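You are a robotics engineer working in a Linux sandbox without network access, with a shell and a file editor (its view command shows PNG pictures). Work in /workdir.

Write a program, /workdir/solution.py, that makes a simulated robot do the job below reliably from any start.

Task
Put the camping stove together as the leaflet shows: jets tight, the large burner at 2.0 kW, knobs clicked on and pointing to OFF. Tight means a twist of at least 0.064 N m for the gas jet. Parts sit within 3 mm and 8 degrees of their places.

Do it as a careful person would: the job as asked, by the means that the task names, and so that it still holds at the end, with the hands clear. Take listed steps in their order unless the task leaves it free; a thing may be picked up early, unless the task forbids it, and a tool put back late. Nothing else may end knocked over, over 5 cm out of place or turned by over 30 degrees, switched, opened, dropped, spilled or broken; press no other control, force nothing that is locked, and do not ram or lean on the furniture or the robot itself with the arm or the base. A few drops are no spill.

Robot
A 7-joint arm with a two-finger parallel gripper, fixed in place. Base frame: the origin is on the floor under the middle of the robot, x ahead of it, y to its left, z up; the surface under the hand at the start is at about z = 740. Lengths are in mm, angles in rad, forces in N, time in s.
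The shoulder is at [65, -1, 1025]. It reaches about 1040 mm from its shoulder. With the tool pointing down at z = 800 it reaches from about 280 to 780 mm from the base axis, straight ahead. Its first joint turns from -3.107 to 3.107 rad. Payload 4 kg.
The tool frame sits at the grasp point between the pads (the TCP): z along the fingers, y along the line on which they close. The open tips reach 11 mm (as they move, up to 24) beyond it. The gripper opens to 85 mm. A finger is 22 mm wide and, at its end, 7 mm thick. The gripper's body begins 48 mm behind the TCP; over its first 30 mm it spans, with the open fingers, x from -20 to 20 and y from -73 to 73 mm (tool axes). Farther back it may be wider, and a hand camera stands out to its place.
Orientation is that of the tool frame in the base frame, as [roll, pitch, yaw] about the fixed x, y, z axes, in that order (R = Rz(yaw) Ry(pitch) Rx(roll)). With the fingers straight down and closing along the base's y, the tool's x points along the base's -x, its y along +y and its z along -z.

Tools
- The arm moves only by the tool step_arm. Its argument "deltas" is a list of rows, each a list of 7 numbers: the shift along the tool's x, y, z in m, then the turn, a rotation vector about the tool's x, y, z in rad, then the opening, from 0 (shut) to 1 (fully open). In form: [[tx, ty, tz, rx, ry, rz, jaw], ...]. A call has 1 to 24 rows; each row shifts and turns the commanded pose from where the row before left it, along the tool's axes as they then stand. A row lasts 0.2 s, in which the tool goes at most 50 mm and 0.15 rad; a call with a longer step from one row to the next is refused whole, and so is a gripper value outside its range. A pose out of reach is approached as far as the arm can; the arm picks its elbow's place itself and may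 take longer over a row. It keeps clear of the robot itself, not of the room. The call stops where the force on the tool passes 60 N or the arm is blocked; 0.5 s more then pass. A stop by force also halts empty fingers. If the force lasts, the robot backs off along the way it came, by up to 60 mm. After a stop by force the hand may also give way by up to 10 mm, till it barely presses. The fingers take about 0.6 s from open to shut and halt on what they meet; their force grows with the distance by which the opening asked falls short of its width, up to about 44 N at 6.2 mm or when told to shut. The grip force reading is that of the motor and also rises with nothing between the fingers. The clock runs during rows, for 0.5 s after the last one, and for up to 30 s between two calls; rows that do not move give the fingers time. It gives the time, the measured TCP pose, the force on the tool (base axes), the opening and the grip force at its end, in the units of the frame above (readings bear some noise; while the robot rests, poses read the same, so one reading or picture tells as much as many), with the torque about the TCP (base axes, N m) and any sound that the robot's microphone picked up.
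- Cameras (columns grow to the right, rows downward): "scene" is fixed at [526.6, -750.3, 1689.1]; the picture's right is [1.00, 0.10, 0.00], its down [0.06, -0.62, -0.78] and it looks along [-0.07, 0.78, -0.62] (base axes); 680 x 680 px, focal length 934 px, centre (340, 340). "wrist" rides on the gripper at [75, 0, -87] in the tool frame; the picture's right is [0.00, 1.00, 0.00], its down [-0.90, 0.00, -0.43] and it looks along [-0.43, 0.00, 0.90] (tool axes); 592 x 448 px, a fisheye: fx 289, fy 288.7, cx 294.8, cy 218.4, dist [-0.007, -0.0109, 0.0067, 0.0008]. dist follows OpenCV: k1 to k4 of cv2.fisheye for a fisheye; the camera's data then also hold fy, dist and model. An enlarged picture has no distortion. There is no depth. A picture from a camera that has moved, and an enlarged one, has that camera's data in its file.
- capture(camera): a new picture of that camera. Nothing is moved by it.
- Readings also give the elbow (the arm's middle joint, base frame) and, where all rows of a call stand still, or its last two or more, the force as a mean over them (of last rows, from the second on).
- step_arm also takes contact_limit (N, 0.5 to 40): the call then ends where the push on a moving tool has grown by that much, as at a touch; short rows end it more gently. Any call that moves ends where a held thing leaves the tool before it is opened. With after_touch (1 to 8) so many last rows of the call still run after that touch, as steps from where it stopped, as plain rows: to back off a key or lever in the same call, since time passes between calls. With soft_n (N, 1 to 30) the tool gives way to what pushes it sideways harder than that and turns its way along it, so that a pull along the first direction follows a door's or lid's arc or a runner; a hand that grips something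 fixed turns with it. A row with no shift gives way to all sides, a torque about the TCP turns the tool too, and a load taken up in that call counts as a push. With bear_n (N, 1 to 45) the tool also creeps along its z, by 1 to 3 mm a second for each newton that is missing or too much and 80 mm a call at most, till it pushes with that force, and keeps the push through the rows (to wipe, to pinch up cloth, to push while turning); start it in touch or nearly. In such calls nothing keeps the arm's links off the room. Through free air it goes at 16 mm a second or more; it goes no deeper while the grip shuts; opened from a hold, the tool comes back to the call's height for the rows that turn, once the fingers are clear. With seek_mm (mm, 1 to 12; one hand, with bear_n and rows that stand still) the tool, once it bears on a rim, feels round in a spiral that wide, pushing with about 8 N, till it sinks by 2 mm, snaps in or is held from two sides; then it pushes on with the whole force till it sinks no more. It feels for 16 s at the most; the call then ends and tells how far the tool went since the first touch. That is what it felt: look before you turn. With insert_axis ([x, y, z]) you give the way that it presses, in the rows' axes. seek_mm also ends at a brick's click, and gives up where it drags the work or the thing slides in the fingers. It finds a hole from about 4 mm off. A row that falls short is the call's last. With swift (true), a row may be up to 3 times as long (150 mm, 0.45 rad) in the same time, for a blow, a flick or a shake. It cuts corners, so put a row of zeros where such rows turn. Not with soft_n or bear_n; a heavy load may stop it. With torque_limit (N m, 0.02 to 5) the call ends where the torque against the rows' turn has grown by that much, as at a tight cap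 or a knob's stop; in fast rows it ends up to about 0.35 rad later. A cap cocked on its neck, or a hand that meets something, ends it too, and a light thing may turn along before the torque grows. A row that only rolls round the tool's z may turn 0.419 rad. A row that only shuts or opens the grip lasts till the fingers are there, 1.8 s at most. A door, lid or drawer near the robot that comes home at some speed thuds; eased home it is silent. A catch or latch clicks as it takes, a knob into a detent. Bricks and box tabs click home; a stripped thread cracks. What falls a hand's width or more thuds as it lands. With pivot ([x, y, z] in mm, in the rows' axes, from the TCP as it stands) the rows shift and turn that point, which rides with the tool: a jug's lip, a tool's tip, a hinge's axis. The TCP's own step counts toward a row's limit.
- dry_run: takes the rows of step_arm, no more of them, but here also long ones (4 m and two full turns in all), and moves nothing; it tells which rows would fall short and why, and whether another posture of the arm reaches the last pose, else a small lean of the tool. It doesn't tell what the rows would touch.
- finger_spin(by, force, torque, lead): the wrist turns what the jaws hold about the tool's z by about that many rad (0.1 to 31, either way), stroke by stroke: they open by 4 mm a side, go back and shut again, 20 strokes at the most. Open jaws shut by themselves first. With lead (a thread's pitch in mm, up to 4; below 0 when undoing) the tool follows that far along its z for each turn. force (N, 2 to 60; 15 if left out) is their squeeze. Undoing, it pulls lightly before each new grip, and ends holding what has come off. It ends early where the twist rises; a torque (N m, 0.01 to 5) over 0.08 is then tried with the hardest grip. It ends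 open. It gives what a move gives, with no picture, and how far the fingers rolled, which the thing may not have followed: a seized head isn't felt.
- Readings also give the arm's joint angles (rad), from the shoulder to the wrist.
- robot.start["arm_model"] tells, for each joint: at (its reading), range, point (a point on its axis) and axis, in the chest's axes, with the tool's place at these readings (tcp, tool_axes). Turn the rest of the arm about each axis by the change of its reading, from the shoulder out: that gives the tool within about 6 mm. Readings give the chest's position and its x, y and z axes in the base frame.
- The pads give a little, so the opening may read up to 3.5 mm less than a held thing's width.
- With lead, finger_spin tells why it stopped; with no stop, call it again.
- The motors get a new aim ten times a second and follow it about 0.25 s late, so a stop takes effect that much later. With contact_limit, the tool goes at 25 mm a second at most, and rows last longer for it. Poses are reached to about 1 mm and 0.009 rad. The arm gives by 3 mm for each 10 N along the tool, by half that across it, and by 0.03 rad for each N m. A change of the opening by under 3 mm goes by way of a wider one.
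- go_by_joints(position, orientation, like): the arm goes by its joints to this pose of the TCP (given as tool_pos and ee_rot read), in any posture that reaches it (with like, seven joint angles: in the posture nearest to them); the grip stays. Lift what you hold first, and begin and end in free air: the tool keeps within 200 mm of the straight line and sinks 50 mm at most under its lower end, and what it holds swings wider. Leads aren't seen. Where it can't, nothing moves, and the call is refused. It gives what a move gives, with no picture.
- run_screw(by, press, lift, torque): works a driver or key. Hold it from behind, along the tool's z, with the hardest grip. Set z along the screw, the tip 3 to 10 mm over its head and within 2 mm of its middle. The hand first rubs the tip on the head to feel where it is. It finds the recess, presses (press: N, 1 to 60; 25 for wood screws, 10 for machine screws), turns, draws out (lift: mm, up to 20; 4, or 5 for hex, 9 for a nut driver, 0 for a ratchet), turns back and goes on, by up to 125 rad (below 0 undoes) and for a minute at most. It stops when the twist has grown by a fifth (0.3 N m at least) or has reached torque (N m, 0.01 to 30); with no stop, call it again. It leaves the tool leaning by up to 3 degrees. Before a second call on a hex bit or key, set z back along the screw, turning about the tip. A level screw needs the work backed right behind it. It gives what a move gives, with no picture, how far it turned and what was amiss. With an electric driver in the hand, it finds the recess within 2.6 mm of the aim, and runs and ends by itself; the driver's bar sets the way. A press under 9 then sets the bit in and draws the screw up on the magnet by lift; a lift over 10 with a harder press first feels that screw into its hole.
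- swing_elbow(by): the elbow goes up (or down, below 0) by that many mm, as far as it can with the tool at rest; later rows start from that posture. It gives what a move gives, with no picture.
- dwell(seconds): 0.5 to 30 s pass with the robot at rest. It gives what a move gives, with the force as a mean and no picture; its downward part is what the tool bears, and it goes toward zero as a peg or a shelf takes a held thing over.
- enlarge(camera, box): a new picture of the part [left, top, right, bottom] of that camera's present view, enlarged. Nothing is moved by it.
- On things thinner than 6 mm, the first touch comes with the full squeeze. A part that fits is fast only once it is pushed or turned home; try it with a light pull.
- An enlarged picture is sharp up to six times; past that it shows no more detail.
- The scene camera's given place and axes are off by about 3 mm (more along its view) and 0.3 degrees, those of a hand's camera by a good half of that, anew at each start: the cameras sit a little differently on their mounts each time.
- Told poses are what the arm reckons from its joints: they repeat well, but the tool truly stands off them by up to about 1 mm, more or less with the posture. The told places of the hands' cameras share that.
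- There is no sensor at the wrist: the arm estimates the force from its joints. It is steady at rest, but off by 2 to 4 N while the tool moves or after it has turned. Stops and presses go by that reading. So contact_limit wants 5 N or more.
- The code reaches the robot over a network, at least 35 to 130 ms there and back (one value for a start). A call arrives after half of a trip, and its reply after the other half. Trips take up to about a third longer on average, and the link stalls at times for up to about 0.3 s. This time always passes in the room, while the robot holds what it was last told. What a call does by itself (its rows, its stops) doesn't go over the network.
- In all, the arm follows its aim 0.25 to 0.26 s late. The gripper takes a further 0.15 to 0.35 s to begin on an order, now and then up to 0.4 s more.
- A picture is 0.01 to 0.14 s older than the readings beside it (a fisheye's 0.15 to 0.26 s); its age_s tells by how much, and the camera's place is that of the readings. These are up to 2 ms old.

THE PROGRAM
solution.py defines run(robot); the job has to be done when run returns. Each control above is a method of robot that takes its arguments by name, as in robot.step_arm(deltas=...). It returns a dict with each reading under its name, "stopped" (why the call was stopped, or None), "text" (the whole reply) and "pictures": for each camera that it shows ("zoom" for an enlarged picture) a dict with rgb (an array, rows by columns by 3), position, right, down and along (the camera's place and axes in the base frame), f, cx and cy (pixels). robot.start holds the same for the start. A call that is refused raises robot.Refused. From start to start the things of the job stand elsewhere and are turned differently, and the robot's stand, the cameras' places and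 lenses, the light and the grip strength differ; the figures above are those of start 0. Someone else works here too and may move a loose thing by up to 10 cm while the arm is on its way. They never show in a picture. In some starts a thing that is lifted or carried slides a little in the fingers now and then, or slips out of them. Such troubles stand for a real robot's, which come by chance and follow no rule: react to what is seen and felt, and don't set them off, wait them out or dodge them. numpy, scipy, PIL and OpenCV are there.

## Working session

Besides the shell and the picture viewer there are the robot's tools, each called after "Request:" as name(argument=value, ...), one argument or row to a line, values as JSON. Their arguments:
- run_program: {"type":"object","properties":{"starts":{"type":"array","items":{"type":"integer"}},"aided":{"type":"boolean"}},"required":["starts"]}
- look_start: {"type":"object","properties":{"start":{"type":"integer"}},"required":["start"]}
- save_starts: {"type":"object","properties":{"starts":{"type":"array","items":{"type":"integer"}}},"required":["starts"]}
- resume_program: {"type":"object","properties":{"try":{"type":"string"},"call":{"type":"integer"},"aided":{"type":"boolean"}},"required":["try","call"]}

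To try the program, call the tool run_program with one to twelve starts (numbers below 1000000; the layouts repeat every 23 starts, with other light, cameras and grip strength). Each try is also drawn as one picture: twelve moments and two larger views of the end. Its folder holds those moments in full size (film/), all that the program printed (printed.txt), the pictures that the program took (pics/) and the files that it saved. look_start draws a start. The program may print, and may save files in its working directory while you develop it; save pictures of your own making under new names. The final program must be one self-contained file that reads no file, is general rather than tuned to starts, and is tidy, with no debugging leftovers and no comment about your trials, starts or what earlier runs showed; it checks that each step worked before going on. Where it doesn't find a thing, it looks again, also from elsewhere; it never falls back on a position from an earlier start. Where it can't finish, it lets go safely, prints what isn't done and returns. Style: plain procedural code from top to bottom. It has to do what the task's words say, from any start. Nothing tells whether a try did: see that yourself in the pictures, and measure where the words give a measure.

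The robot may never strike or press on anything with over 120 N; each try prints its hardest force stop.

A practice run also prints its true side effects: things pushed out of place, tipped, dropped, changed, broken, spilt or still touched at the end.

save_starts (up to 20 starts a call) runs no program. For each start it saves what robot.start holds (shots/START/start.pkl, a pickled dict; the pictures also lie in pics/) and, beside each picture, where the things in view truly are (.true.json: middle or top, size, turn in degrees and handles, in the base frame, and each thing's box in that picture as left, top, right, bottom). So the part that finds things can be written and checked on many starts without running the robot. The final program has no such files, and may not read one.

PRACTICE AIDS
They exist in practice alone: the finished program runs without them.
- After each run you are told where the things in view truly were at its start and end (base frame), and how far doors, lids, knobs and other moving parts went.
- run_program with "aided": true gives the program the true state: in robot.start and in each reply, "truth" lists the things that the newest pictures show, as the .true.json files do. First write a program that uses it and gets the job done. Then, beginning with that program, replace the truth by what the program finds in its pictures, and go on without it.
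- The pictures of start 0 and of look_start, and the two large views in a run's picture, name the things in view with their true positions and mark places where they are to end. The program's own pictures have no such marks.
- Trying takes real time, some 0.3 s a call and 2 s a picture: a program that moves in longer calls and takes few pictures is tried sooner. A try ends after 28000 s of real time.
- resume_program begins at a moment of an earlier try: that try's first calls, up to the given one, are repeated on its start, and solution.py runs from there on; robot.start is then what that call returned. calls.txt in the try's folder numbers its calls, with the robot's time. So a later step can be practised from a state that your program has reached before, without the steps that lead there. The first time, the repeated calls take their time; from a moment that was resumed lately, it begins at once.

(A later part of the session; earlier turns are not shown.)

```bash
cd /workdir && cat dev/p1_model.py dev/p2_*.py
```

```text
"""Assemble the camping stove in the leaflet's order.

Every part is measured by fitting its edges to pictures of the hand camera: on the
table, in the fingers and on the stove. Lengths are in mm, angles in rad. A pose is a
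4 x 4 matrix. A part's frame lies in the middle of its underside, with x toward the
tray's hole, the knob's mark or a bar of the pan support. The stove's frame lies on
its deck between the burners, with x to the right and y to the back.
"""
import cv2
import numpy as np
from scipy.optimize import least_squares
from scipy.spatial import cKDTree
from scipy.spatial.transform import Rotation

# ------------------------------------------------------------------ the task

LEFT, RIGHT = -1, 1  # the deck is marked 2.0 kW at the left burner
STEPS = [('jet', LEFT), ('jet', RIGHT), ('tray', LEFT), ('tray', RIGHT), ('tube', LEFT), ('tube', RIGHT),
         ('large crown', LEFT), ('small crown', RIGHT), ('large cap', LEFT), ('small cap', RIGHT),
         ('support', LEFT), ('support', RIGHT), ('knob', LEFT), ('knob', RIGHT)]
TWIST = 0.11  # N m, well over the 0.064 that counts as tight
PLACE_TOLERANCE, ANGLE_TOLERANCE = 2.8, np.radians(7)

# ------------------------------------------------------------------ the things

TABLE = 740.0
DECK = 54.0  # height of the stove's deck over the table
BODY = (-180.0, -131.0, 180.0, 81.0)  # outline of the stove
BURNER_X, STUD_TOP = 88.0, 16.0
SPINDLE_Y, SPINDLE_TOP = -99.0, 15.0
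IGNITER_Y, IGNITER_TOP = 36.0, 38.0
SQUARE = 46.67  # the grommets stand this far from a burner, in x and in y
PITCH = 0.8  # of a jet's thread
CELL = 1.5  # of the plan views in which parts are spotted
SEARCH = 60  # a fallen part is sought this far round a place
NEAREST = 260.0  # the wrist keeps this far from the arm's first axis
MOST_BEND = 1.97  # of the wrist
TAKE_GAP, LEAVE_GAP = 12.0, 7.0  # the fingers open this much wider than a part

# An edge shows where the camera sees its wall (outer 1, inner -1) or its end (top 1, underside -1).
TOP, BRIM, FOOT, UNDER, FAR, OUTLINE = (0, 1), (1, 1), (1, -1), (0, -1), (-1, 0), (0, 0)

# width: where it is gripped. hold: height of the finger tips on it. seat: height of
# its underside over the deck. entry: how far it slides on. view: radius of the look
# at its seat. rims: (radius, z, type of edge).
CROWN = [(15.73, 16, TOP), (14.55, 14.75, TOP), (8.2, 9.9, TOP), (16.8, 0, UNDER), (13.6, 0, UNDER)]
CAP = [(12.8, 0, UNDER), (14, 1.2, UNDER)]
PARTS = {
    'jet': dict(radius=7, height=14, width=13.8, hold=3.5, seat=6, entry=9, view=75,
                rims=[(6.98, 12, BRIM), (6.85, 0.1, FOOT), (2.8, 0.1, UNDER)]),
    'tray': dict(radius=55, height=18, width=33, hold=5, seat=0, entry=38, view=110,
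                 rims=[(55.2, 7, BRIM), (53.0, 7, TOP), (49.1, 1.8, TOP),
                       (17.25, 18, BRIM), (13.8, 18, TOP), (12.75, 16.5, TOP)]),
    'tube': dict(radius=12, height=26, width=23.7, hold=14.5, seat=6, entry=14, view=75,
                 rims=[(11.63, 26, BRIM), (12, 0.2, FOOT), (9.18, 26, TOP), (8.15, 25, TOP),
                       (9.18, 0, UNDER), (8.15, 1, UNDER)]),
    'large crown': dict(radius=27, height=16, width=53.6, hold=3, seat=26, entry=12, view=75,
                        rims=[(27, 16, BRIM), (26.95, 6.2, FOOT)] + CROWN),
    'small crown': dict(radius=20, height=16, width=39.7, hold=3, seat=26, entry=12, view=75,
                        rims=[(20, 16, BRIM), (19.9, 6.2, FOOT)] + CROWN),
    'large cap': dict(radius=28, height=16, width=55.4, hold=5, seat=36, entry=6, view=75,
                      rims=[(27.95, 14, BRIM), (27.95, 6, FOOT), (26, 16, BRIM)] + CAP),
    'small cap': dict(radius=21, height=16, width=41.5, hold=5, seat=36, entry=6, view=75,
                      rims=[(20.95, 14, BRIM), (20.95, 6, FOOT), (18.96, 16, BRIM)] + CAP),
    'support': dict(radius=69, height=70, width=5, hold=56, seat=0, entry=8, view=110,
                    rims=[(68, 24, FAR), (68, 20, FOOT), (64.1, 23, FOOT), (64.1, 20, FAR)]),
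    'knob': dict(radius=17, height=20, width=33.5, hold=3.5, seat=2, entry=13.5, view=30,
                 rims=[(17, 17.9, BRIM), (17.05, 0.1, FOOT), (15, 20, BRIM)]),
}
PERIOD = {'tray': 2 * np.pi, 'knob': 2 * np.pi, 'support': np.pi / 2}  # the others may sit turned any way
BAR = (68.5, 2.55, 58.2)  # a support's bar: half length, half width, height of its underside
HOLE = (36.2, 7.5, 1.5)  # the tray's hole for the igniter: x, radius, height
MARK = (1.5, 14.0, 1.4)  # the knob's mark: from x, to x, half width
GROMMET = [(8.45, 8.0, FAR), (6.2, 8.0, TOP), (8.55, 0.2, FOOT)]
BOSS = [(11.2, 6.0, TOP), (11.9, 4.8, TOP)]
SPINDLE = [(8.85, 1.5, TOP), (2.05, 14.0, TOP)]

state = {}
random = np.random.default_rng(0)


class Trouble(Exception):
    """A step did not work, but may be tried again."""


class DeadEnd(Exception):
    """The job cannot go on."""


# ------------------------------------------------------------------ geometry

def wrap(angle):
    return (angle + np.pi) % (2 * np.pi) - np.pi


def turned(rotvec):
    return Rotation.from_rotvec(rotvec).as_matrix()


def rotvec_of(rotation):
    return Rotation.from_matrix(rotation).as_rotvec()


def pose_of(position, rotation=np.eye(3)):
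    pose = np.eye(4)
    pose[:3, :3], pose[:3, 3] = rotation, position
    return pose


def upright(x, y, z, yaw=0.0):
    c, s = np.cos(yaw), np.sin(yaw)
    return np.array([[c, -s, 0, x], [s, c, 0, y], [0, 0, 1, z], [0, 0, 0, 1.0]])


def raised(pose, height):
    return upright(0, 0, height) @ pose


def apply(pose, points):
    return np.asarray(points, float) @ pose[:3, :3].T + pose[:3, 3]


def between(frame, pose):
    """The pose as seen from the frame."""
    return np.linalg.solve(frame, pose)


def yaw_of(pose):
    """Heading of the x axis, whatever the lean about y."""
    y = pose[:3, 1] * np.sign(pose[2, 2])
    return np.arctan2(-y[0], y[1])


def tilt_of(pose):
    return np.arccos(np.clip(pose[2, 2], -1, 1))


def flipped(pose, height):
    """The pose, turned over about a point of its z axis."""
    return pose @ pose_of((0, 0, 2 * height), turned([np.pi, 0, 0]))


def middle_of(kind, pose):
    return apply(pose, (0, 0, PARTS[kind]['height'] / 2))


def apart(here, there):
    """The distance of two points as seen from above."""
    return np.linalg.norm((here - there)[..., :2], axis=-1)


def grid(*axes):
    return np.stack(np.meshgrid(*axes, indexing='ij'), -1).reshape(-1, len(axes)).astype(float)


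# ------------------------------------------------------------------ edge models
# One row for each sample of an edge: point, tangent, outward direction, type.

def ring(radius, z, shows=TOP, x=0.0, y=0.0):
    angle = np.linspace(0, 2 * np.pi, int(np.clip(5 * radius, 24, 80)), endpoint=False)
    c, s, o = np.cos(angle), np.sin(angle), 0 * angle
    return np.stack([x + radius * c, y + radius * s, z + o, -s, c, o, c, s, o, shows[0] + o, shows[1] + o], 1)


def strip(start, end, half_width, z, shows, count):
    """The two long edges of a strip along x."""
    return np.array([[x, sign * half_width, z, 1, 0, 0, 0, sign, 0, *shows]
                     for sign in (-1, 1) for x in np.linspace(start, end, count)])


def placed_edges(edges, pose):
    turn = pose[:3, :3].T
    return np.hstack([apply(pose, edges[:, :3]), edges[:, 3:6] @ turn, edges[:, 6:9] @ turn, edges[:, 9:]])


def round_edges(kind):
    return np.vstack([ring(*rim) for rim in PARTS[kind]['rims']])


def body_edges(kind):
    """A part's rims, and the outline of the wall between the first two of them."""
    (_, high, _), (radius, low, _) = PARTS[kind]['rims'][:2]
    wall = [[radius * np.cos(angle), radius * np.sin(angle), z, 0, 0, 1, np.cos(angle), np.sin(angle), 0, *OUTLINE]
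            for angle, z in grid(np.radians(np.arange(0, 360, 15)), np.arange(low + 1, high - 1, 1.4))]
    return np.vstack([round_edges(kind), *wall])


def key_edges(kind):
    """The edges that tell how a part is turned; None for a plain round part."""
    if kind == 'tray':
        return ring(HOLE[1], HOLE[2], x=HOLE[0])
    if kind == 'knob':
        return strip(*MARK, PARTS[kind]['height'], TOP, 14)
    if kind == 'support':
        arm = np.vstack([strip(10, BAR[0] - 6, BAR[1], z, shows, 14)
                         for z, shows in ((PARTS[kind]['height'], FAR), (BAR[2], FOOT))])
        return np.vstack([placed_edges(arm, upright(0, 0, 0, k * np.pi / 2)) for k in range(4)])
    return None


def part_edges(kind):
    keys = key_edges(kind)
    return round_edges(kind) if keys is None else np.vstack([round_edges(kind), keys])


def grommets():
    return [(side * BURNER_X + x, y) for side in (-1, 1) for x in (-SQUARE, SQUARE) for y in (-SQUARE, SQUARE)]


def stove_edges():
    """The stove's grommets, and those bosses and spindles that are still bare."""
    edges = [ring(*rim, x, y) for x, y in grommets() for rim in GROMMET]
    for side in (-1, 1):
        if ('tray', side) not in state['fitted']:
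            edges += [ring(*rim, x=side * BURNER_X) for rim in BOSS]
        if ('knob', side) not in state['fitted']:
            edges += [ring(*rim, x=side * BURNER_X, y=SPINDLE_Y) for rim in SPINDLE]
    return np.vstack(edges)


# ------------------------------------------------------------------ the hand's shape

def tip_reach(opening):
    """How far the finger tips stand beyond the TCP; they swing on 57 mm links."""
    return np.sqrt(57.15 ** 2 - (opening / 2 - 5.2) ** 2) - 32.65


def finger_sections(opening):
    """Cross sections of a finger from its tip back: half width, inner y, outer y, z."""
    y, z = opening / 2, tip_reach(opening)
    return np.array([(11, y, y + 8, z), (11, y, y + 14, z - 8), (12, y, y + 17, z - 36),
                     (17, y - 2, min(y + 42, 73), z - 52), (20, 0, 73, -50)])


def hand_hulls(opening):
    """Convex pieces, in the tool frame, that cover the gripper."""
    sections = finger_sections(opening)
    hulls = [grid((-22, 22), (-73, 73), (-70, -45))]
    for sign in (-1, 1):
        corners = [grid((-x, x), (sign * inner, sign * outer), [z]) for x, inner, outer, z in sections]
        hulls += [np.vstack(pair) for pair in zip(corners, corners[1:])]
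    return hulls


# ------------------------------------------------------------------ pictures

def project(picture, points):
    """Pixel coordinates of points of the base frame."""
    camera = picture['camera']
    x, y, z = np.moveaxis((points - camera[:3, 3]) @ camera[:3, :3], -1, 0)
    if picture.get('model') == 'fisheye':
        off_axis = np.hypot(x, y) + 1e-9
        angle = np.arctan2(off_axis, z)
        scale = angle * np.polyval([*picture['dist'][::-1], 1], angle ** 2) / off_axis
    else:
        scale = 1 / np.maximum(z, 1.0)
    return np.stack([picture['cx'] - 0.5 + picture['f'] * x * scale,
                     picture['cy'] - 0.5 + picture.get('fy', picture['f']) * y * scale], -1)


def sample(image, pixels):
    """The image's values at these pixels, zero outside it."""
    height, width = image.shape[:2]
    u, v = np.moveaxis(np.rint(pixels).astype(int), -1, 0)
    values = image[np.clip(v, 0, height - 1), np.clip(u, 0, width - 1)]
    values[(u < 0) | (v < 0) | (u >= width) | (v >= height)] = 0
    return values


def with_camera(picture):
    axes = np.stack([picture['right'], picture['down'], picture['along']], 1)
    return dict(picture, camera=pose_of(picture['position'], axes), free=np.ones(picture['rgb'].shape[:2], np.uint8))


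def blank_out(picture, points):
    """Leave out of use whatever lies behind the convex body with these corners."""
    hull = cv2.convexHull(np.clip(project(picture, points), -2e4, 2e4).astype(np.int32))
    cv2.fillConvexPoly(picture['free'], hull, 0)
    cv2.polylines(picture['free'], [hull], True, 0, max(3, int(picture['f'] / 100)))


def hand_picture(raw, tool, opening):
    picture = dict(with_camera(raw), tool=tool, camera=tool @ state['mount'])
    for hull in hand_hulls(opening):
        blank_out(picture, apply(tool, hull))
    return picture


def over_stove(points):
    x, y, _ = np.moveaxis(apply(np.linalg.inv(state['stove']), points), -1, 0)
    return (BODY[0] < x) & (x < BODY[2]) & (BODY[1] < y) & (y < BODY[3])


def behind_stove(picture, points):
    """Which of these points the stove's deck hides."""
    sight, depth = picture['camera'][:3, 3] - points, TABLE + DECK - points[..., 2]
    return (depth > 8) & over_stove(points + sight * (depth / np.maximum(sight[..., 2], 1))[..., None])


def find_edges(picture):
    """Add the picture's edges to it: as a field of directions and as sub-pixel points."""
    if 'field' in picture:
        return
    soft = cv2.GaussianBlur(np.sqrt(picture['rgb'].astype(np.float32) + 10), (0, 0), 1.4)
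    gy, gx = np.gradient(soft, axis=(0, 1))
    c, s = (gx * gx - gy * gy).sum(2), 2 * (gx * gy).sum(2)
    strength, angle = np.sqrt(np.hypot(c, s)), np.arctan2(s, c) / 2
    normal = np.dstack([np.cos(angle), np.sin(angle)])
    pixels = np.dstack(np.indices(angle.shape, np.float32)[::-1])
    ahead, behind = (cv2.remap(strength, pixels + k * normal, None, cv2.INTER_LINEAR) for k in (1, -1))
    free = picture['free'] > 0
    grain = max(np.percentile(strength, 35), 0.008)
    shading = np.sqrt(np.square(np.gradient(cv2.GaussianBlur(soft, (0, 0), 5), axis=(0, 1))).sum((0, 3)))
    weight = free * (strength >= ahead) * (strength > behind) * np.clip((strength - shading) / grain / 3 - 0.6, 0, 1)
    direction = np.dstack([np.cos(2 * angle), np.sin(2 * angle)])
    on = weight > 0.15
    shift = 0.5 * (behind - ahead)[on] / (behind + ahead - 2 * strength)[on]
    picture['field'] = (direction * weight[..., None]).astype(np.float32)
    picture['points'] = pixels[on] + shift[:, None] * normal[on]
    picture['directions'] = direction[on]


def visible_edges(picture, edges, pose):
    """Which samples of the model show, with their pixels, normals and doubled directions."""
    world = placed_edges(edges, pose)
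    pixels = project(picture, world[:, :3])
    sight = picture['camera'][:3, 3] - world[:, :3]
    sight /= np.linalg.norm(sight, axis=1, keepdims=True)
    wall, end = (sight * world[:, 6:9]).sum(1), sight @ pose[:3, 2]
    grazing = ~world[:, 9:].any(1) & (np.abs(wall) < 0.13 * np.sqrt(1.0001 - end ** 2)) & (np.abs(end) < 0.9)
    facing = (wall * world[:, 9] > 0) | (end * world[:, 10] > 0.2) | grazing
    shown = np.flatnonzero(facing & (sample(picture['free'], pixels) > 0) & ~behind_stove(picture, world[:, :3]))
    along = project(picture, world[shown, :3] + 0.1 * world[shown, 3:6]) - pixels[shown]
    angle = np.arctan2(along[:, 0], -along[:, 1])
    normals, directions = (np.stack([np.cos(k * angle), np.sin(k * angle)], 1) for k in (1, 2))
    return shown, pixels[shown], normals, directions


def pixels_per_mm(picture, pose):
    return picture['f'] / np.linalg.norm(pose[:3, 3] - picture['camera'][:3, 3])


def match_edges(picture, edges, pose, within):
    """Pair model samples with picture edges up to `within` mm off. Also tells how many show."""
    shown, pixels, normals, directions = visible_edges(picture, edges, pose)
    limit = max(1.6, within * pixels_per_mm(picture, pose))
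    tree = cKDTree(np.hstack([picture['points'], 1.2 * limit * picture['directions']]), balanced_tree=False)
    distance, nearest = tree.query(np.hstack([pixels, 1.2 * limit * directions]), distance_upper_bound=limit)
    hit = np.isfinite(distance)
    return (edges[shown[hit], :3], picture['points'][nearest[hit]], normals[hit]), len(shown)


def misfit(picture, pairs, pose):
    """Distances of paired edges, in units of their scatter."""
    points, found, normals = pairs
    scatter = np.hypot(0.6, 0.12 * pixels_per_mm(picture, pose))
    return ((project(picture, apply(pose, points)) - found) * normals).sum(1) / scatter


def varied(pose, frame, changes):
    """The pose after each of these shifts and turns, which are given in the frame."""
    moves = np.tile(np.eye(4), (len(changes), 1, 1))
    moves[:, :3, :3], moves[:, :3, 3] = turned(changes[:, 3:]), changes[:, :3]
    return frame @ moves @ between(frame, pose)


def blurred_field(picture, pose, blur):
    sigma = max(1.2, blur * pixels_per_mm(picture, pose))
    return cv2.GaussianBlur(picture['field'], (0, 0), sigma) * 2.5 * sigma


def agreement(picture, field, points, directions):
    """For each row of points, how well they lie on edges that run in these directions."""
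    along = (sample(field, project(picture, points)) * directions).sum(2)
    return np.clip(along, -0.2, 1).sum(1) / max(len(directions), 30)


def search(pictures, edges, guess, frame, spread):
    """Coarse to fine random search for the change of pose that lays the model on edges."""
    changes = random.normal(size=(1500, 6)) * spread
    blur, best = max(0.3, 0.22 * max(spread[:3])), np.zeros(6)
    for level in range(7):
        poses = varied(guess, frame, changes)
        score = -0.004 * ((changes / np.maximum(spread, 1e-9)) ** 2).sum(1)
        for picture in pictures:
            shown, _, _, directions = visible_edges(picture, edges, varied(guess, frame, best[None])[0])
            points = edges[shown, :3] @ poses[:, :3, :3].transpose(0, 2, 1) + poses[:, None, :3, 3]
            score += agreement(picture, blurred_field(picture, guess, blur), points, directions) / len(pictures)
        elite = changes[np.argsort(-score)[:30]]
        best, blur = elite[0], max(0.15, 0.62 * blur)
        jitter = random.normal(size=(600, 6)) * spread * 0.3 * 0.66 ** level
        changes = np.vstack([elite, np.repeat(elite, 20, 0) + jitter])
    return best


def fit(pictures, edges, guess, spread, frame=None):
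    """Fit an edge model near a guess, which may be off by about `spread` (three shifts and
    three turns, in the frame). Gives the pose and the share of its edges that were found."""
    frame = guess if frame is None else frame
    spread = np.array(spread, float)
    for picture in pictures:
        find_edges(picture)
    values = search(pictures, edges, guess, frame, spread) / np.maximum(spread, 1e-9)

    def pose_at(values):
        return varied(guess, frame, (values * spread)[None])[0]

    def residuals(values, pairs):
        pose = pose_at(values)
        return np.concatenate([misfit(*each, pose) for each in zip(pictures, pairs)] + [values / 2] * 16)

    for within in (0.6, 0.4, 0.3):
        pairs = [match_edges(picture, edges, pose_at(values), within)[0] for picture in pictures]
        values = least_squares(residuals, values, args=(pairs,), loss='soft_l1', max_nfev=15).x
    matches = [match_edges(picture, edges, pose_at(values), 0.3) for picture in pictures]
    return pose_at(values), sum(len(pairs[0]) for pairs, _ in matches) / max(30, sum(n for _, n in matches))


def best_yaw(picture, kind, pose):
    """Turn a part about its axis till its key edges lie on edges of the picture."""
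    keys, field = key_edges(kind), blurred_field(picture, pose, 0.5)
    if keys is None:
        return pose
    poses = [pose @ upright(0, 0, 0, yaw) for yaw in np.radians(np.arange(0, 360, 1.5))]
    scores = []
    for candidate in poses:
        _, pixels, _, directions = visible_edges(picture, keys, candidate)
        scores.append((sample(field, pixels) * directions).sum())
    return poses[int(np.argmax(scores))]
```

```bash
cd /workdir && cat dev/p3_*.py dev/p4_*.py
```

```text
# ------------------------------------------------------------------ moving the arm

def call(control, **arguments):
    try:
        return getattr(state['robot'], control)(**arguments)
    except state['robot'].Refused as refusal:
        raise Trouble(f'{control} was refused ({refusal})') from None


def read(reply):
    """Keep a reply's readings. The commanded pose stays within the arm's accuracy of them."""
    tool = pose_of(reply['tool_pos'], Rotation.from_euler('xyz', reply['ee_rot']).as_matrix())
    aim = state.get('aim', tool)
    shift = np.clip(aim[:3, 3] - tool[:3, 3], -0.7, 0.7)
    turn = np.clip(rotvec_of(aim[:3, :3] @ tool[:3, :3].T), -0.006, 0.006)
    state.update(tool=tool, aim=pose_of(tool[:3, 3] + shift, turned(turn) @ tool[:3, :3]),
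                 opening=reply['opening'], joints=reply['joint angles'],
                 has_snapped=state.get('has_snapped') or 'snap' in reply['text'])
    return reply


def begin(robot):
    start = robot.start
    read(start)
    joints = np.array(start['arm_model']['point'])
    state.update(robot=robot, jaw=85.0, fitted={}, loose=[], fallen={}, clues=[], failed=[], leaflet=[], held=None,
                 shoulder=start['chest position'] + np.array([*joints[0, :2], joints[1, 2]]),
                 upper_arm=np.linalg.norm(joints[3] - joints[1]), forearm=np.linalg.norm(joints[5] - joints[3]),
                 hand=np.linalg.norm(start['arm_model']['tcp'] - joints[5]))
    state['lens'] = with_camera(start['pictures']['wrist'])
    state['mount'] = between(state['tool'], state['lens']['camera'])


def hand_pose(position, heading, lean=0.0):
    """Fingers down, the camera's side toward the heading, the tips swung that way by the lean."""
    return upright(*position, heading) @ np.diag([1.0, -1, -1, 1]) @ pose_of((0, 0, 0), turned([0, lean, 0]))


def bearing(position):
    return np.arctan2(position[1] - state['shoulder'][1], position[0] - state['shoulder'][0])


def radius_of(position):
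    return np.linalg.norm((position - state['shoulder'])[:2])


def outward(angle):
    return np.array([np.cos(angle), np.sin(angle), 0])


def wrist_of(pose):
    return pose[:3, 3] - state['hand'] * pose[:3, 2]


def spare_reach(pose):
    return state['upper_arm'] + state['forearm'] - np.linalg.norm(wrist_of(pose) - state['shoulder'])


def wrist_joints(pose):
    """Where the last three joints stand in this pose, with the elbow up."""
    offset = wrist_of(pose) - state['shoulder']
    span, upper, fore = np.linalg.norm(offset), state['upper_arm'], state['forearm']
    slope = np.arcsin(offset[2] / span) - np.arccos(np.clip((span ** 2 + fore ** 2 - upper ** 2) / (2 * span * fore), -1, 1))
    bend = between(hand_pose((0, 0, 0), bearing(wrist_of(pose)), np.pi / 2 + slope), pose)
    return np.array([np.arctan2(bend[1, 2], -bend[0, 2]), tilt_of(bend), np.arctan2(bend[2, 1], bend[2, 0])])


def within_reach(pose, spare=2.0):
    """The pose, moved toward the shoulder or away from it as far as the arm needs."""
    pose = pose.copy()
    for _ in range(12):
        too_far = max(0.0, spare - spare_reach(pose)) or max(0.0, 150 * (wrist_joints(pose)[1] - MOST_BEND))
        too_near = max(0.0, NEAREST - radius_of(wrist_of(pose)))
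        if too_far + too_near < 0.01:
            break
        pose[:3, 3] += (too_near - too_far) * outward(bearing(wrist_of(pose)))
    return pose


def straight(start, goal, step, turn=0.1):
    """Poses after the start up to the goal, no farther apart than the step and the turn."""
    shift, rotvec = goal[:3, 3] - start[:3, 3], rotvec_of(goal[:3, :3] @ start[:3, :3].T)
    count = int(max(np.linalg.norm(shift) / step, np.linalg.norm(rotvec) / turn)) + 1
    return [pose_of(start[:3, 3] + share * shift, turned(share * rotvec) @ start[:3, :3])
            for share in np.arange(1, count + 1) / count]


def follow(poses, **options):
    """Go through these poses, in one row each where that is possible."""
    while True:
        way = [state['aim']]
        for pose in poses:
            way += straight(way[-1], pose, 45, 0.135)
        way, poses = way[:25], way[25:]
        rows = [[*(step[:3, 3] / 1000).tolist(), *rotvec_of(step[:3, :3]).tolist(), float(state['jaw'] / 85)]
                for step in map(between, way, way[1:])]
        reply = call('step_arm', deltas=rows, **options)
        state['aim'] = way[-1]
        read(reply)
        if state['held'] and abs(state['opening'] - state['width']) > 2:
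            raise Trouble(f"the {state['held']} slipped")
        if reply['stopped'] or not poses:
            return reply


def rest(rows=1, **options):
    return follow([state['aim']] * rows, **options)


def set_jaw(opening):
    state['jaw'] = min(opening, 85.0)
    return rest()


def go(poses):
    """Follow a way through free air and come to rest at its end."""
    goal = poses[-1]
    for _ in range(3):
        reply = follow(poses + [goal, goal])
        if reply['stopped']:
            raise Trouble('the arm was ' + reply['stopped'])
        error = between(goal, state['tool'])
        if np.linalg.norm(error[:3, 3]) < 1.3 and np.linalg.norm(rotvec_of(error[:3, :3])) < 0.012:
            return
        poses = straight(state['aim'], goal, 15)
    if np.linalg.norm(error[:3, 3]) > 4:
        raise Trouble('the arm fell short of its aim')


def go_straight(goal, step=20):
    go(straight(state['aim'], goal, step))


def feel_to(goal, limit=8.0, step=2.5):
    """Go straight and slowly; tells whether a touch ended the move."""
    return bool(follow(straight(state['aim'], goal, step), contact_limit=limit)['stopped'])


def polar(pose, roll=0.0):
    """A tool pose as radius and bearing from the shoulder, height, roll (near the given one) and lean."""
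    position, heading = pose[:3, 3], yaw_of(pose)
    return np.array([radius_of(position), bearing(position), position[2],
                     roll + wrap(heading - bearing(position) - roll), np.arcsin(pose[:3, 2] @ outward(heading))])


def from_polar(stop):
    radius, angle, z, roll, lean = stop
    x, y, _ = state['shoulder'] + radius * outward(angle)
    return within_reach(hand_pose((x, y, z), angle + roll, lean))


def divided(start, end, step, turn):
    """Polar stops after the start up to the end, no farther apart than the step and the turn."""
    radius, angle, z, roll, lean = end - start
    length = np.linalg.norm([radius, angle * max(start[0], end[0]), z])
    return np.linspace(start, end, 2 + int(max(length / step, np.hypot(angle + roll, lean) / turn)))[1:]


def sweep(stops, goal, step):
    """Swing round the shoulder through these polar stops, the last of which stands for the goal."""
    poses = [from_polar(stop) for a, b in zip(stops, stops[1:]) for stop in divided(a, b, step, 0.12)]
    go(poses[:-1] + [goal])


def travel(goal):
    """With an empty hand: rise over all things, swing round on the inner one of both radii, and sink."""
    start, end = polar(state['aim'], state['joints'][6]), polar(goal)
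    tops = [IGNITER_TOP] + [pose[2, 3] + PARTS[kind]['height'] for (kind, _), pose in state['fitted'].items()]
    up, over = start.copy(), end.copy()
    up[2], over[2] = np.maximum([start[2], end[2]], TABLE + DECK + max(tops) + 40)
    inner, outer = (up, over) if up[0] < over[0] else (over, up)
    sweep([start, up, inner + (outer - inner) * [0.1, 0.8, 0.5, 0.7, 0.3], over, end], goal, 38)


def untwist():
    """If the arm is twisted, take up the plain posture high over the table: elbow up, fingers down."""
    _, pitch, swing, _, twist, bend, _ = state['joints']
    if pitch > -0.2 and abs(swing) < 0.7 and abs(twist) < 1.5 and bend > 0:
        return
    angle = float(bearing(state['tool'][:3, 3]))
    follow(straight(state['aim'], within_reach(raised(state['aim'], max(0, TABLE + 300 - state['aim'][2, 3]))), 25))
    for radius, turn in grid((420, 370), (0, -0.2, 0.2)).tolist():
        home = hand_pose(state['shoulder'] + radius * outward(angle + turn) + (0, 0, 20), angle + turn)
        try:
            reply = call('go_by_joints', position=home[:3, 3].tolist(), orientation=[np.pi, 0.0, angle + turn],
                         like=[angle + turn, 0.3, 0.0, 1.5, 0.0, 1.3, 0.0])
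        except Trouble:
            continue
        state['aim'] = home
        read(reply)
        return


# ------------------------------------------------------------------ looking with the hand

def look(point, radius):
    """An enlarged hand picture of the ball of this radius round the point."""
    lens = dict(state['lens'], camera=state['tool'] @ state['mount'])
    half = np.clip(lens['f'] * np.arctan(radius / np.linalg.norm(point - lens['camera'][:3, 3])), 50, 190)
    height, width = lens['rgb'].shape[:2]
    u, v = np.clip(project(lens, point), half, [width - half, height - half])
    reply = call('enlarge', camera='wrist', box=[float(k) for k in (u - half, v - half, u + half, v + half)])
    return hand_picture(reply['pictures']['zoom'], state['tool'], state['opening'])


def look_at_part(kind, pose):
    return look(apply(pose, (0, 0, PARTS[kind]['height'] * 0.6)), PARTS[kind]['radius'] + 11)


def look_around():
    return hand_picture(call('capture', camera='wrist')['pictures']['wrist'], state['tool'], state['opening'])


def look_at_scene():
    return with_camera(call('capture', camera='scene')['pictures']['scene'])


def view_from(pose):
    """Go to this pose for a look, or as far over it as things stand in the way."""
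    points, around = hand_points(state['jaw']), obstacles()
    while clearance(apply(within_reach(pose, 10), points), around) < 12:
        pose = raised(pose, 5)
    travel(within_reach(raised(pose, 10), 10))


def view_from_above(point, distance):
    """Bring the camera this far over the point, or as nearly over it as the arm reaches."""
    for lean in np.arange(0, 1.0, 0.05):
        pose = hand_pose((0, 0, 0), bearing(point), lean)
        slant = max(0.0, lean - 0.55)
        eye = point + distance * (np.array([0, 0, np.cos(slant)]) - np.sin(slant) * outward(bearing(point)))
        pose[:3, 3] = eye - apply(pose, state['mount'][:3, 3])
        if spare_reach(pose) > 15:
            break
    view_from(pose)


def look_from_three_sides(point, radius):
    pictures, state['jaw'] = [], 85.0
    roll = 1.9 if spare_reach(hand_pose(point + (0, 0, 130), 0)) > -20 else 1.2
    for turn in np.array([1, 0, -1]) * np.copysign(roll, state['joints'][6]):
        pose = hand_pose((0, 0, 0), bearing(point) + turn)
        pose[:3, 3] = point - apply(pose @ state['mount'], (0, -10, 215))
        view_from(pose)
        pictures.append(look(point, radius))
    return pictures


# ------------------------------------------------------------------ spotting things by colour

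def ramp(values, none, full):
    return np.clip((values - none) / (full - none), 0, 1).astype(np.float32)


def colours(picture):
    """Lightness, blue over red and green over red, as logarithms."""
    logs = np.log(cv2.GaussianBlur(picture['rgb'].astype(np.float32), (0, 0), 0.8) + 4)
    return np.dstack([logs.mean(2), logs[..., 2] - logs[..., 0], logs[..., 1] - logs[..., 0]])


def near_brass(picture):
    brass = cv2.erode((colours(picture)[..., 1] < -0.9).astype(np.uint8), np.ones((9, 9)))
    return cv2.dilate(brass, np.ones((31, 31)))


def floor_plan(frame, half_x, half_y, cell):
    """A level grid of points round the frame's origin, at the table's height."""
    xs, ys = np.arange(-half_x, half_x, cell), np.arange(-half_y, half_y, cell)
    return apply(upright(*frame[:2, 3], TABLE, yaw_of(frame)), grid(xs, ys, [0])).reshape(len(xs), len(ys), 3)


def plan_pixels(picture, plan, height):
    return np.clip(project(picture, plan + [0, 0, height]), -9, 9999).astype(np.float32)


def plan_view(picture, image, plan, height):
    """What the image shows at this height over each point of the plan."""
    return cv2.remap(image, plan_pixels(picture, plan, height), None, cv2.INTER_LINEAR)


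def ring_mean(image, inner, outer):
    """The mean over a ring round each cell of a plan view."""
    steps = np.arange(-int(outer / CELL) - 1, int(outer / CELL) + 2) * CELL
    radius = np.hypot(*np.meshgrid(steps, steps))
    kernel = ramp(np.minimum(radius - inner, outer - radius), -CELL / 2, CELL / 2)
    return cv2.filter2D(image, -1, kernel / kernel.sum())


def spot_stove(picture):
    """The rough pose of a green patch of the stove's size, or None."""
    left, front, right, back = BODY
    plan = floor_plan(np.eye(4), 1100, 1100, 3.0)
    green = ramp(colours(picture)[..., 2], 0.15, 0.35) * picture['free']
    deck = plan_view(picture, green, plan, DECK)
    whole = cv2.morphologyEx(deck, cv2.MORPH_CLOSE, np.ones((3, 3)))
    footprint = np.minimum(whole, plan_view(picture, green, plan, 14)) > 0.5
    footprint = cv2.morphologyEx(footprint.astype(np.uint8), cv2.MORPH_OPEN, np.ones((3, 3)))
    for outline in cv2.findContours(footprint, cv2.RETR_EXTERNAL, cv2.CHAIN_APPROX_NONE)[0]:
        middle, sides, angle = cv2.minAreaRect(plan[outline[:, 0, 1], outline[:, 0, 0], :2].astype(np.float32))
        if abs(max(sides) - (right - left)) < 30 and abs(min(sides) - (back - front)) < 30:
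            yaw = np.radians(angle) + (np.pi / 2 if sides[0] < sides[1] else 0)
            holes = cv2.GaussianBlur(1 - green, (0, 0), 2)
            poses = [upright(*middle, TABLE + DECK, yaw + turn) @ upright(x, y - (front + back) / 2, 0)
                     for turn, x, y in grid((0, np.pi), np.arange(-12, 13, 2), np.arange(-12, 13, 2))]
            marks = [(x, y, 4) for x, y in grommets()]
            return max(poses, key=lambda pose: sample(holes, project(picture, apply(pose, marks))).sum())
    return None


def tints(picture, plan):
    """The picture's colours, less those of the bare table."""
    colour = colours(picture)
    table = plan_view(picture, colour, plan, 0)[plan_view(picture, picture['free'], plan, 0) > 0]
    table = table[(table[:, 1] < -0.3) & (table[:, 2] < 0)]
    if not len(table):
        raise Trouble('the table is not in view')
    return np.moveaxis(colour - np.median(table[table[:, 0] >= np.median(table[:, 0])], 0), -1, 0)


def likeness(picture, plan):
    """For each kind of part, how much each point of the plan looks as if one stood there."""
    light, blue, green = tints(picture, plan)
    free = (picture['free'] * (light > -2.4)).astype(np.float32)
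    seen = plan_view(picture, free, plan, 8)
    grey = ramp(blue, 0.14, 0.32) * ramp(green, 0.45, 0.3)
    brass = ramp(blue, -0.12, -0.32)
    dark = ramp(cv2.morphologyEx(light, cv2.MORPH_BLACKHAT, np.ones((25, 25))), 0.15, 0.6)
    black = cv2.dilate(grey, np.ones((5, 5))) * ramp(light, -0.35, -0.6)
    white = grey * ramp(cv2.morphologyEx(light, cv2.MORPH_TOPHAT, np.ones((11, 11))), 0.15, 0.4)
    foreign = np.max([brass, black, ramp(blue, 0.14, 0.32)], 0)
    pixels = {height: plan_pixels(picture, plan, height) for height in (1, 6, 14, 21, 26, 66)}

    def view(image, *heights):
        """Seen at two heights at once, an upright cylinder shrinks to its footprint."""
        return np.min([cv2.remap(image * free, pixels[height], None, cv2.INTER_LINEAR) for height in heights], 0)

    def crowded(low, high, radius):
        return ring_mean(np.maximum(view(foreign, low, high), 1 - seen), radius + 1.5, radius + 4.5)

    def disc(image, low, high, hole, radius):
        inside = view(image, low, high)
        filled = np.minimum(ring_mean(inside, hole, radius - 1.5), ring_mean(inside, radius - 4.5, radius - 1.5))
        return filled - crowded(low, high, radius)

    marked = 0.3 * ramp(ring_mean(view(white, 21), 0, 13), 0.01, 0.04)
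    mouth, hoop = view(dark, 26), view(dark, 21)
    tube = np.minimum(ring_mean(mouth, 0, 6) - ring_mean(mouth, 10, 12), 1.3 * ring_mean(view(grey, 26), 9, 12))
    support = ring_mean(hoop, 65, 67) - (ring_mean(hoop, 55, 59) + ring_mean(hoop, 73, 77)) / 2
    scores = {'jet': disc(brass, 1, 14, 0, 6.5), 'tray': disc(grey, 1, 6, 20, 55), 'tube': tube - crowded(1, 26, 14),
              'knob': disc(np.maximum(grey, black), 1, 21, 0, 17) + marked - 0.2,
              'support': np.minimum(support, ring_mean(view(dark, 66), 0, 4)) + 0.1}
    for size in ('large', 'small'):
        scores[size + ' crown'] = disc(brass, 6, 14, 10, PARTS[size + ' crown']['radius'])
        scores[size + ' cap'] = disc(black, 6, 14, 0, PARTS[size + ' cap']['radius']) - marked
    return scores


def note_parts(picture, plan):
    """Bring the list of loose parts, (score, kind, position), up to date from a picture."""
    def trust(position):
        offset = position - picture['camera'][:3, 3]
        return 1 - 0.4 * ramp(np.linalg.norm(offset[:2]) / -offset[2], 0.6, 1.3)

    def in_clear_view(kind, position):
        rim = ring(PARTS[kind]['radius'] + 6, position[2] + 10, TOP, *position[:2])[:, :3]
        on_plan = np.linalg.norm(plan[20:-20:4, 20:-20:4] - position, axis=2).min() < 4 * CELL
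        return on_plan and trust(position) > 0.9 and sample(picture['free'], project(picture, rim)).mean() > 0.95

    candidates = [entry for entry in state['loose'] if not in_clear_view(*entry[1:])]
    for kind, score in likeness(picture, plan).items():
        peaks = (score > 0.4) & (score >= cv2.dilate(score, np.ones((9, 9))))
        candidates += [(value * trust(position), kind, position) for value, position in zip(score[peaks], plan[peaks])
                       if is_on_table(position) and not over_stove(position)]
    state['loose'] = []
    for score, kind, position in sorted(candidates, key=lambda candidate: -candidate[0]):
        gaps = [np.linalg.norm(position - there) - PARTS[other]['radius'] for _, other, there in state['loose']]
        if score > 0.4 and min(gaps, default=np.inf) > PARTS[kind]['radius'] - 4:
            state['loose'].append((score, kind, position))


def table_top():
    return state['stove'][2, 3] - DECK


def is_on_table(position):
    return radius_of(position) > NEAREST and apply(np.linalg.inv(state['stove']), position)[1] > BODY[1] - 190


def forget_part(position):
    state['loose'] = [entry for entry in state['loose'] if apart(entry[2], position) > 15]


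def note_place(kind, pose):
    """Remember where a part is, so that it is sought there first."""
    place = np.array([*middle_of(kind, pose)[:2], TABLE])
    forget_part(place)
    state['fallen'].pop(kind, None)
    if stands_on_table(pose):
        state['loose'].append((1.0, kind, place))
    else:
        state['fallen'][kind] = place


def stands_on_table(pose):
    return tilt_of(pose) < 0.06 and pose[2, 3] < table_top() + 4


def spot_strays(picture):
    """Places on the table where something lies that is no known part."""
    plan = floor_plan(pose_of(picture['camera'][:3, 3]), 260, 260, CELL)
    light, blue, green = tints(picture, plan)
    foreign = picture['free'] * ((np.abs(blue) > 0.22) & (green < 0.3) & (light > -2.4))
    covered = plan_view(picture, foreign, plan, 4) * plan_view(picture, foreign, plan, 12) * ~behind_stove(picture, plan)
    for _, kind, position in state['loose']:
        covered[apart(plan, position) < PARTS[kind]['radius'] + 3] = 0
    _, _, stats, middles = cv2.connectedComponentsWithStats(cv2.erode(covered, np.ones((6, 6))))
    is_small = stats[:, 2:4].max(1) * CELL < 120
    return [plan[row, column] for column, row in middles[is_small].astype(int)]


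def note_leaflet(pictures):
    """Whatever hides the table behind the stove in all pictures stands there, sloping back."""
    cell = 16.0
    plan = floor_plan(state['stove'] @ upright(0, BODY[3] + 160, 0), 420, 130, cell)
    table = floor_plan(state['stove'], 600, 200, 8.0)
    bare = [plan_view(picture, (tints(picture, table)[1] < 0.16) * picture['free'], plan, 0) for picture in pictures]
    hidden = cv2.morphologyEx(1 - np.max(bare, 0), cv2.MORPH_OPEN, np.ones((9, 3)))
    tops = TABLE + np.minimum(270, 2.8 * cell * np.cumsum(hidden, 1))
    state['leaflet'] = [(x, y, cell, top) for (x, y, _), top in zip(plan[hidden > 0], tops[hidden > 0])]
```

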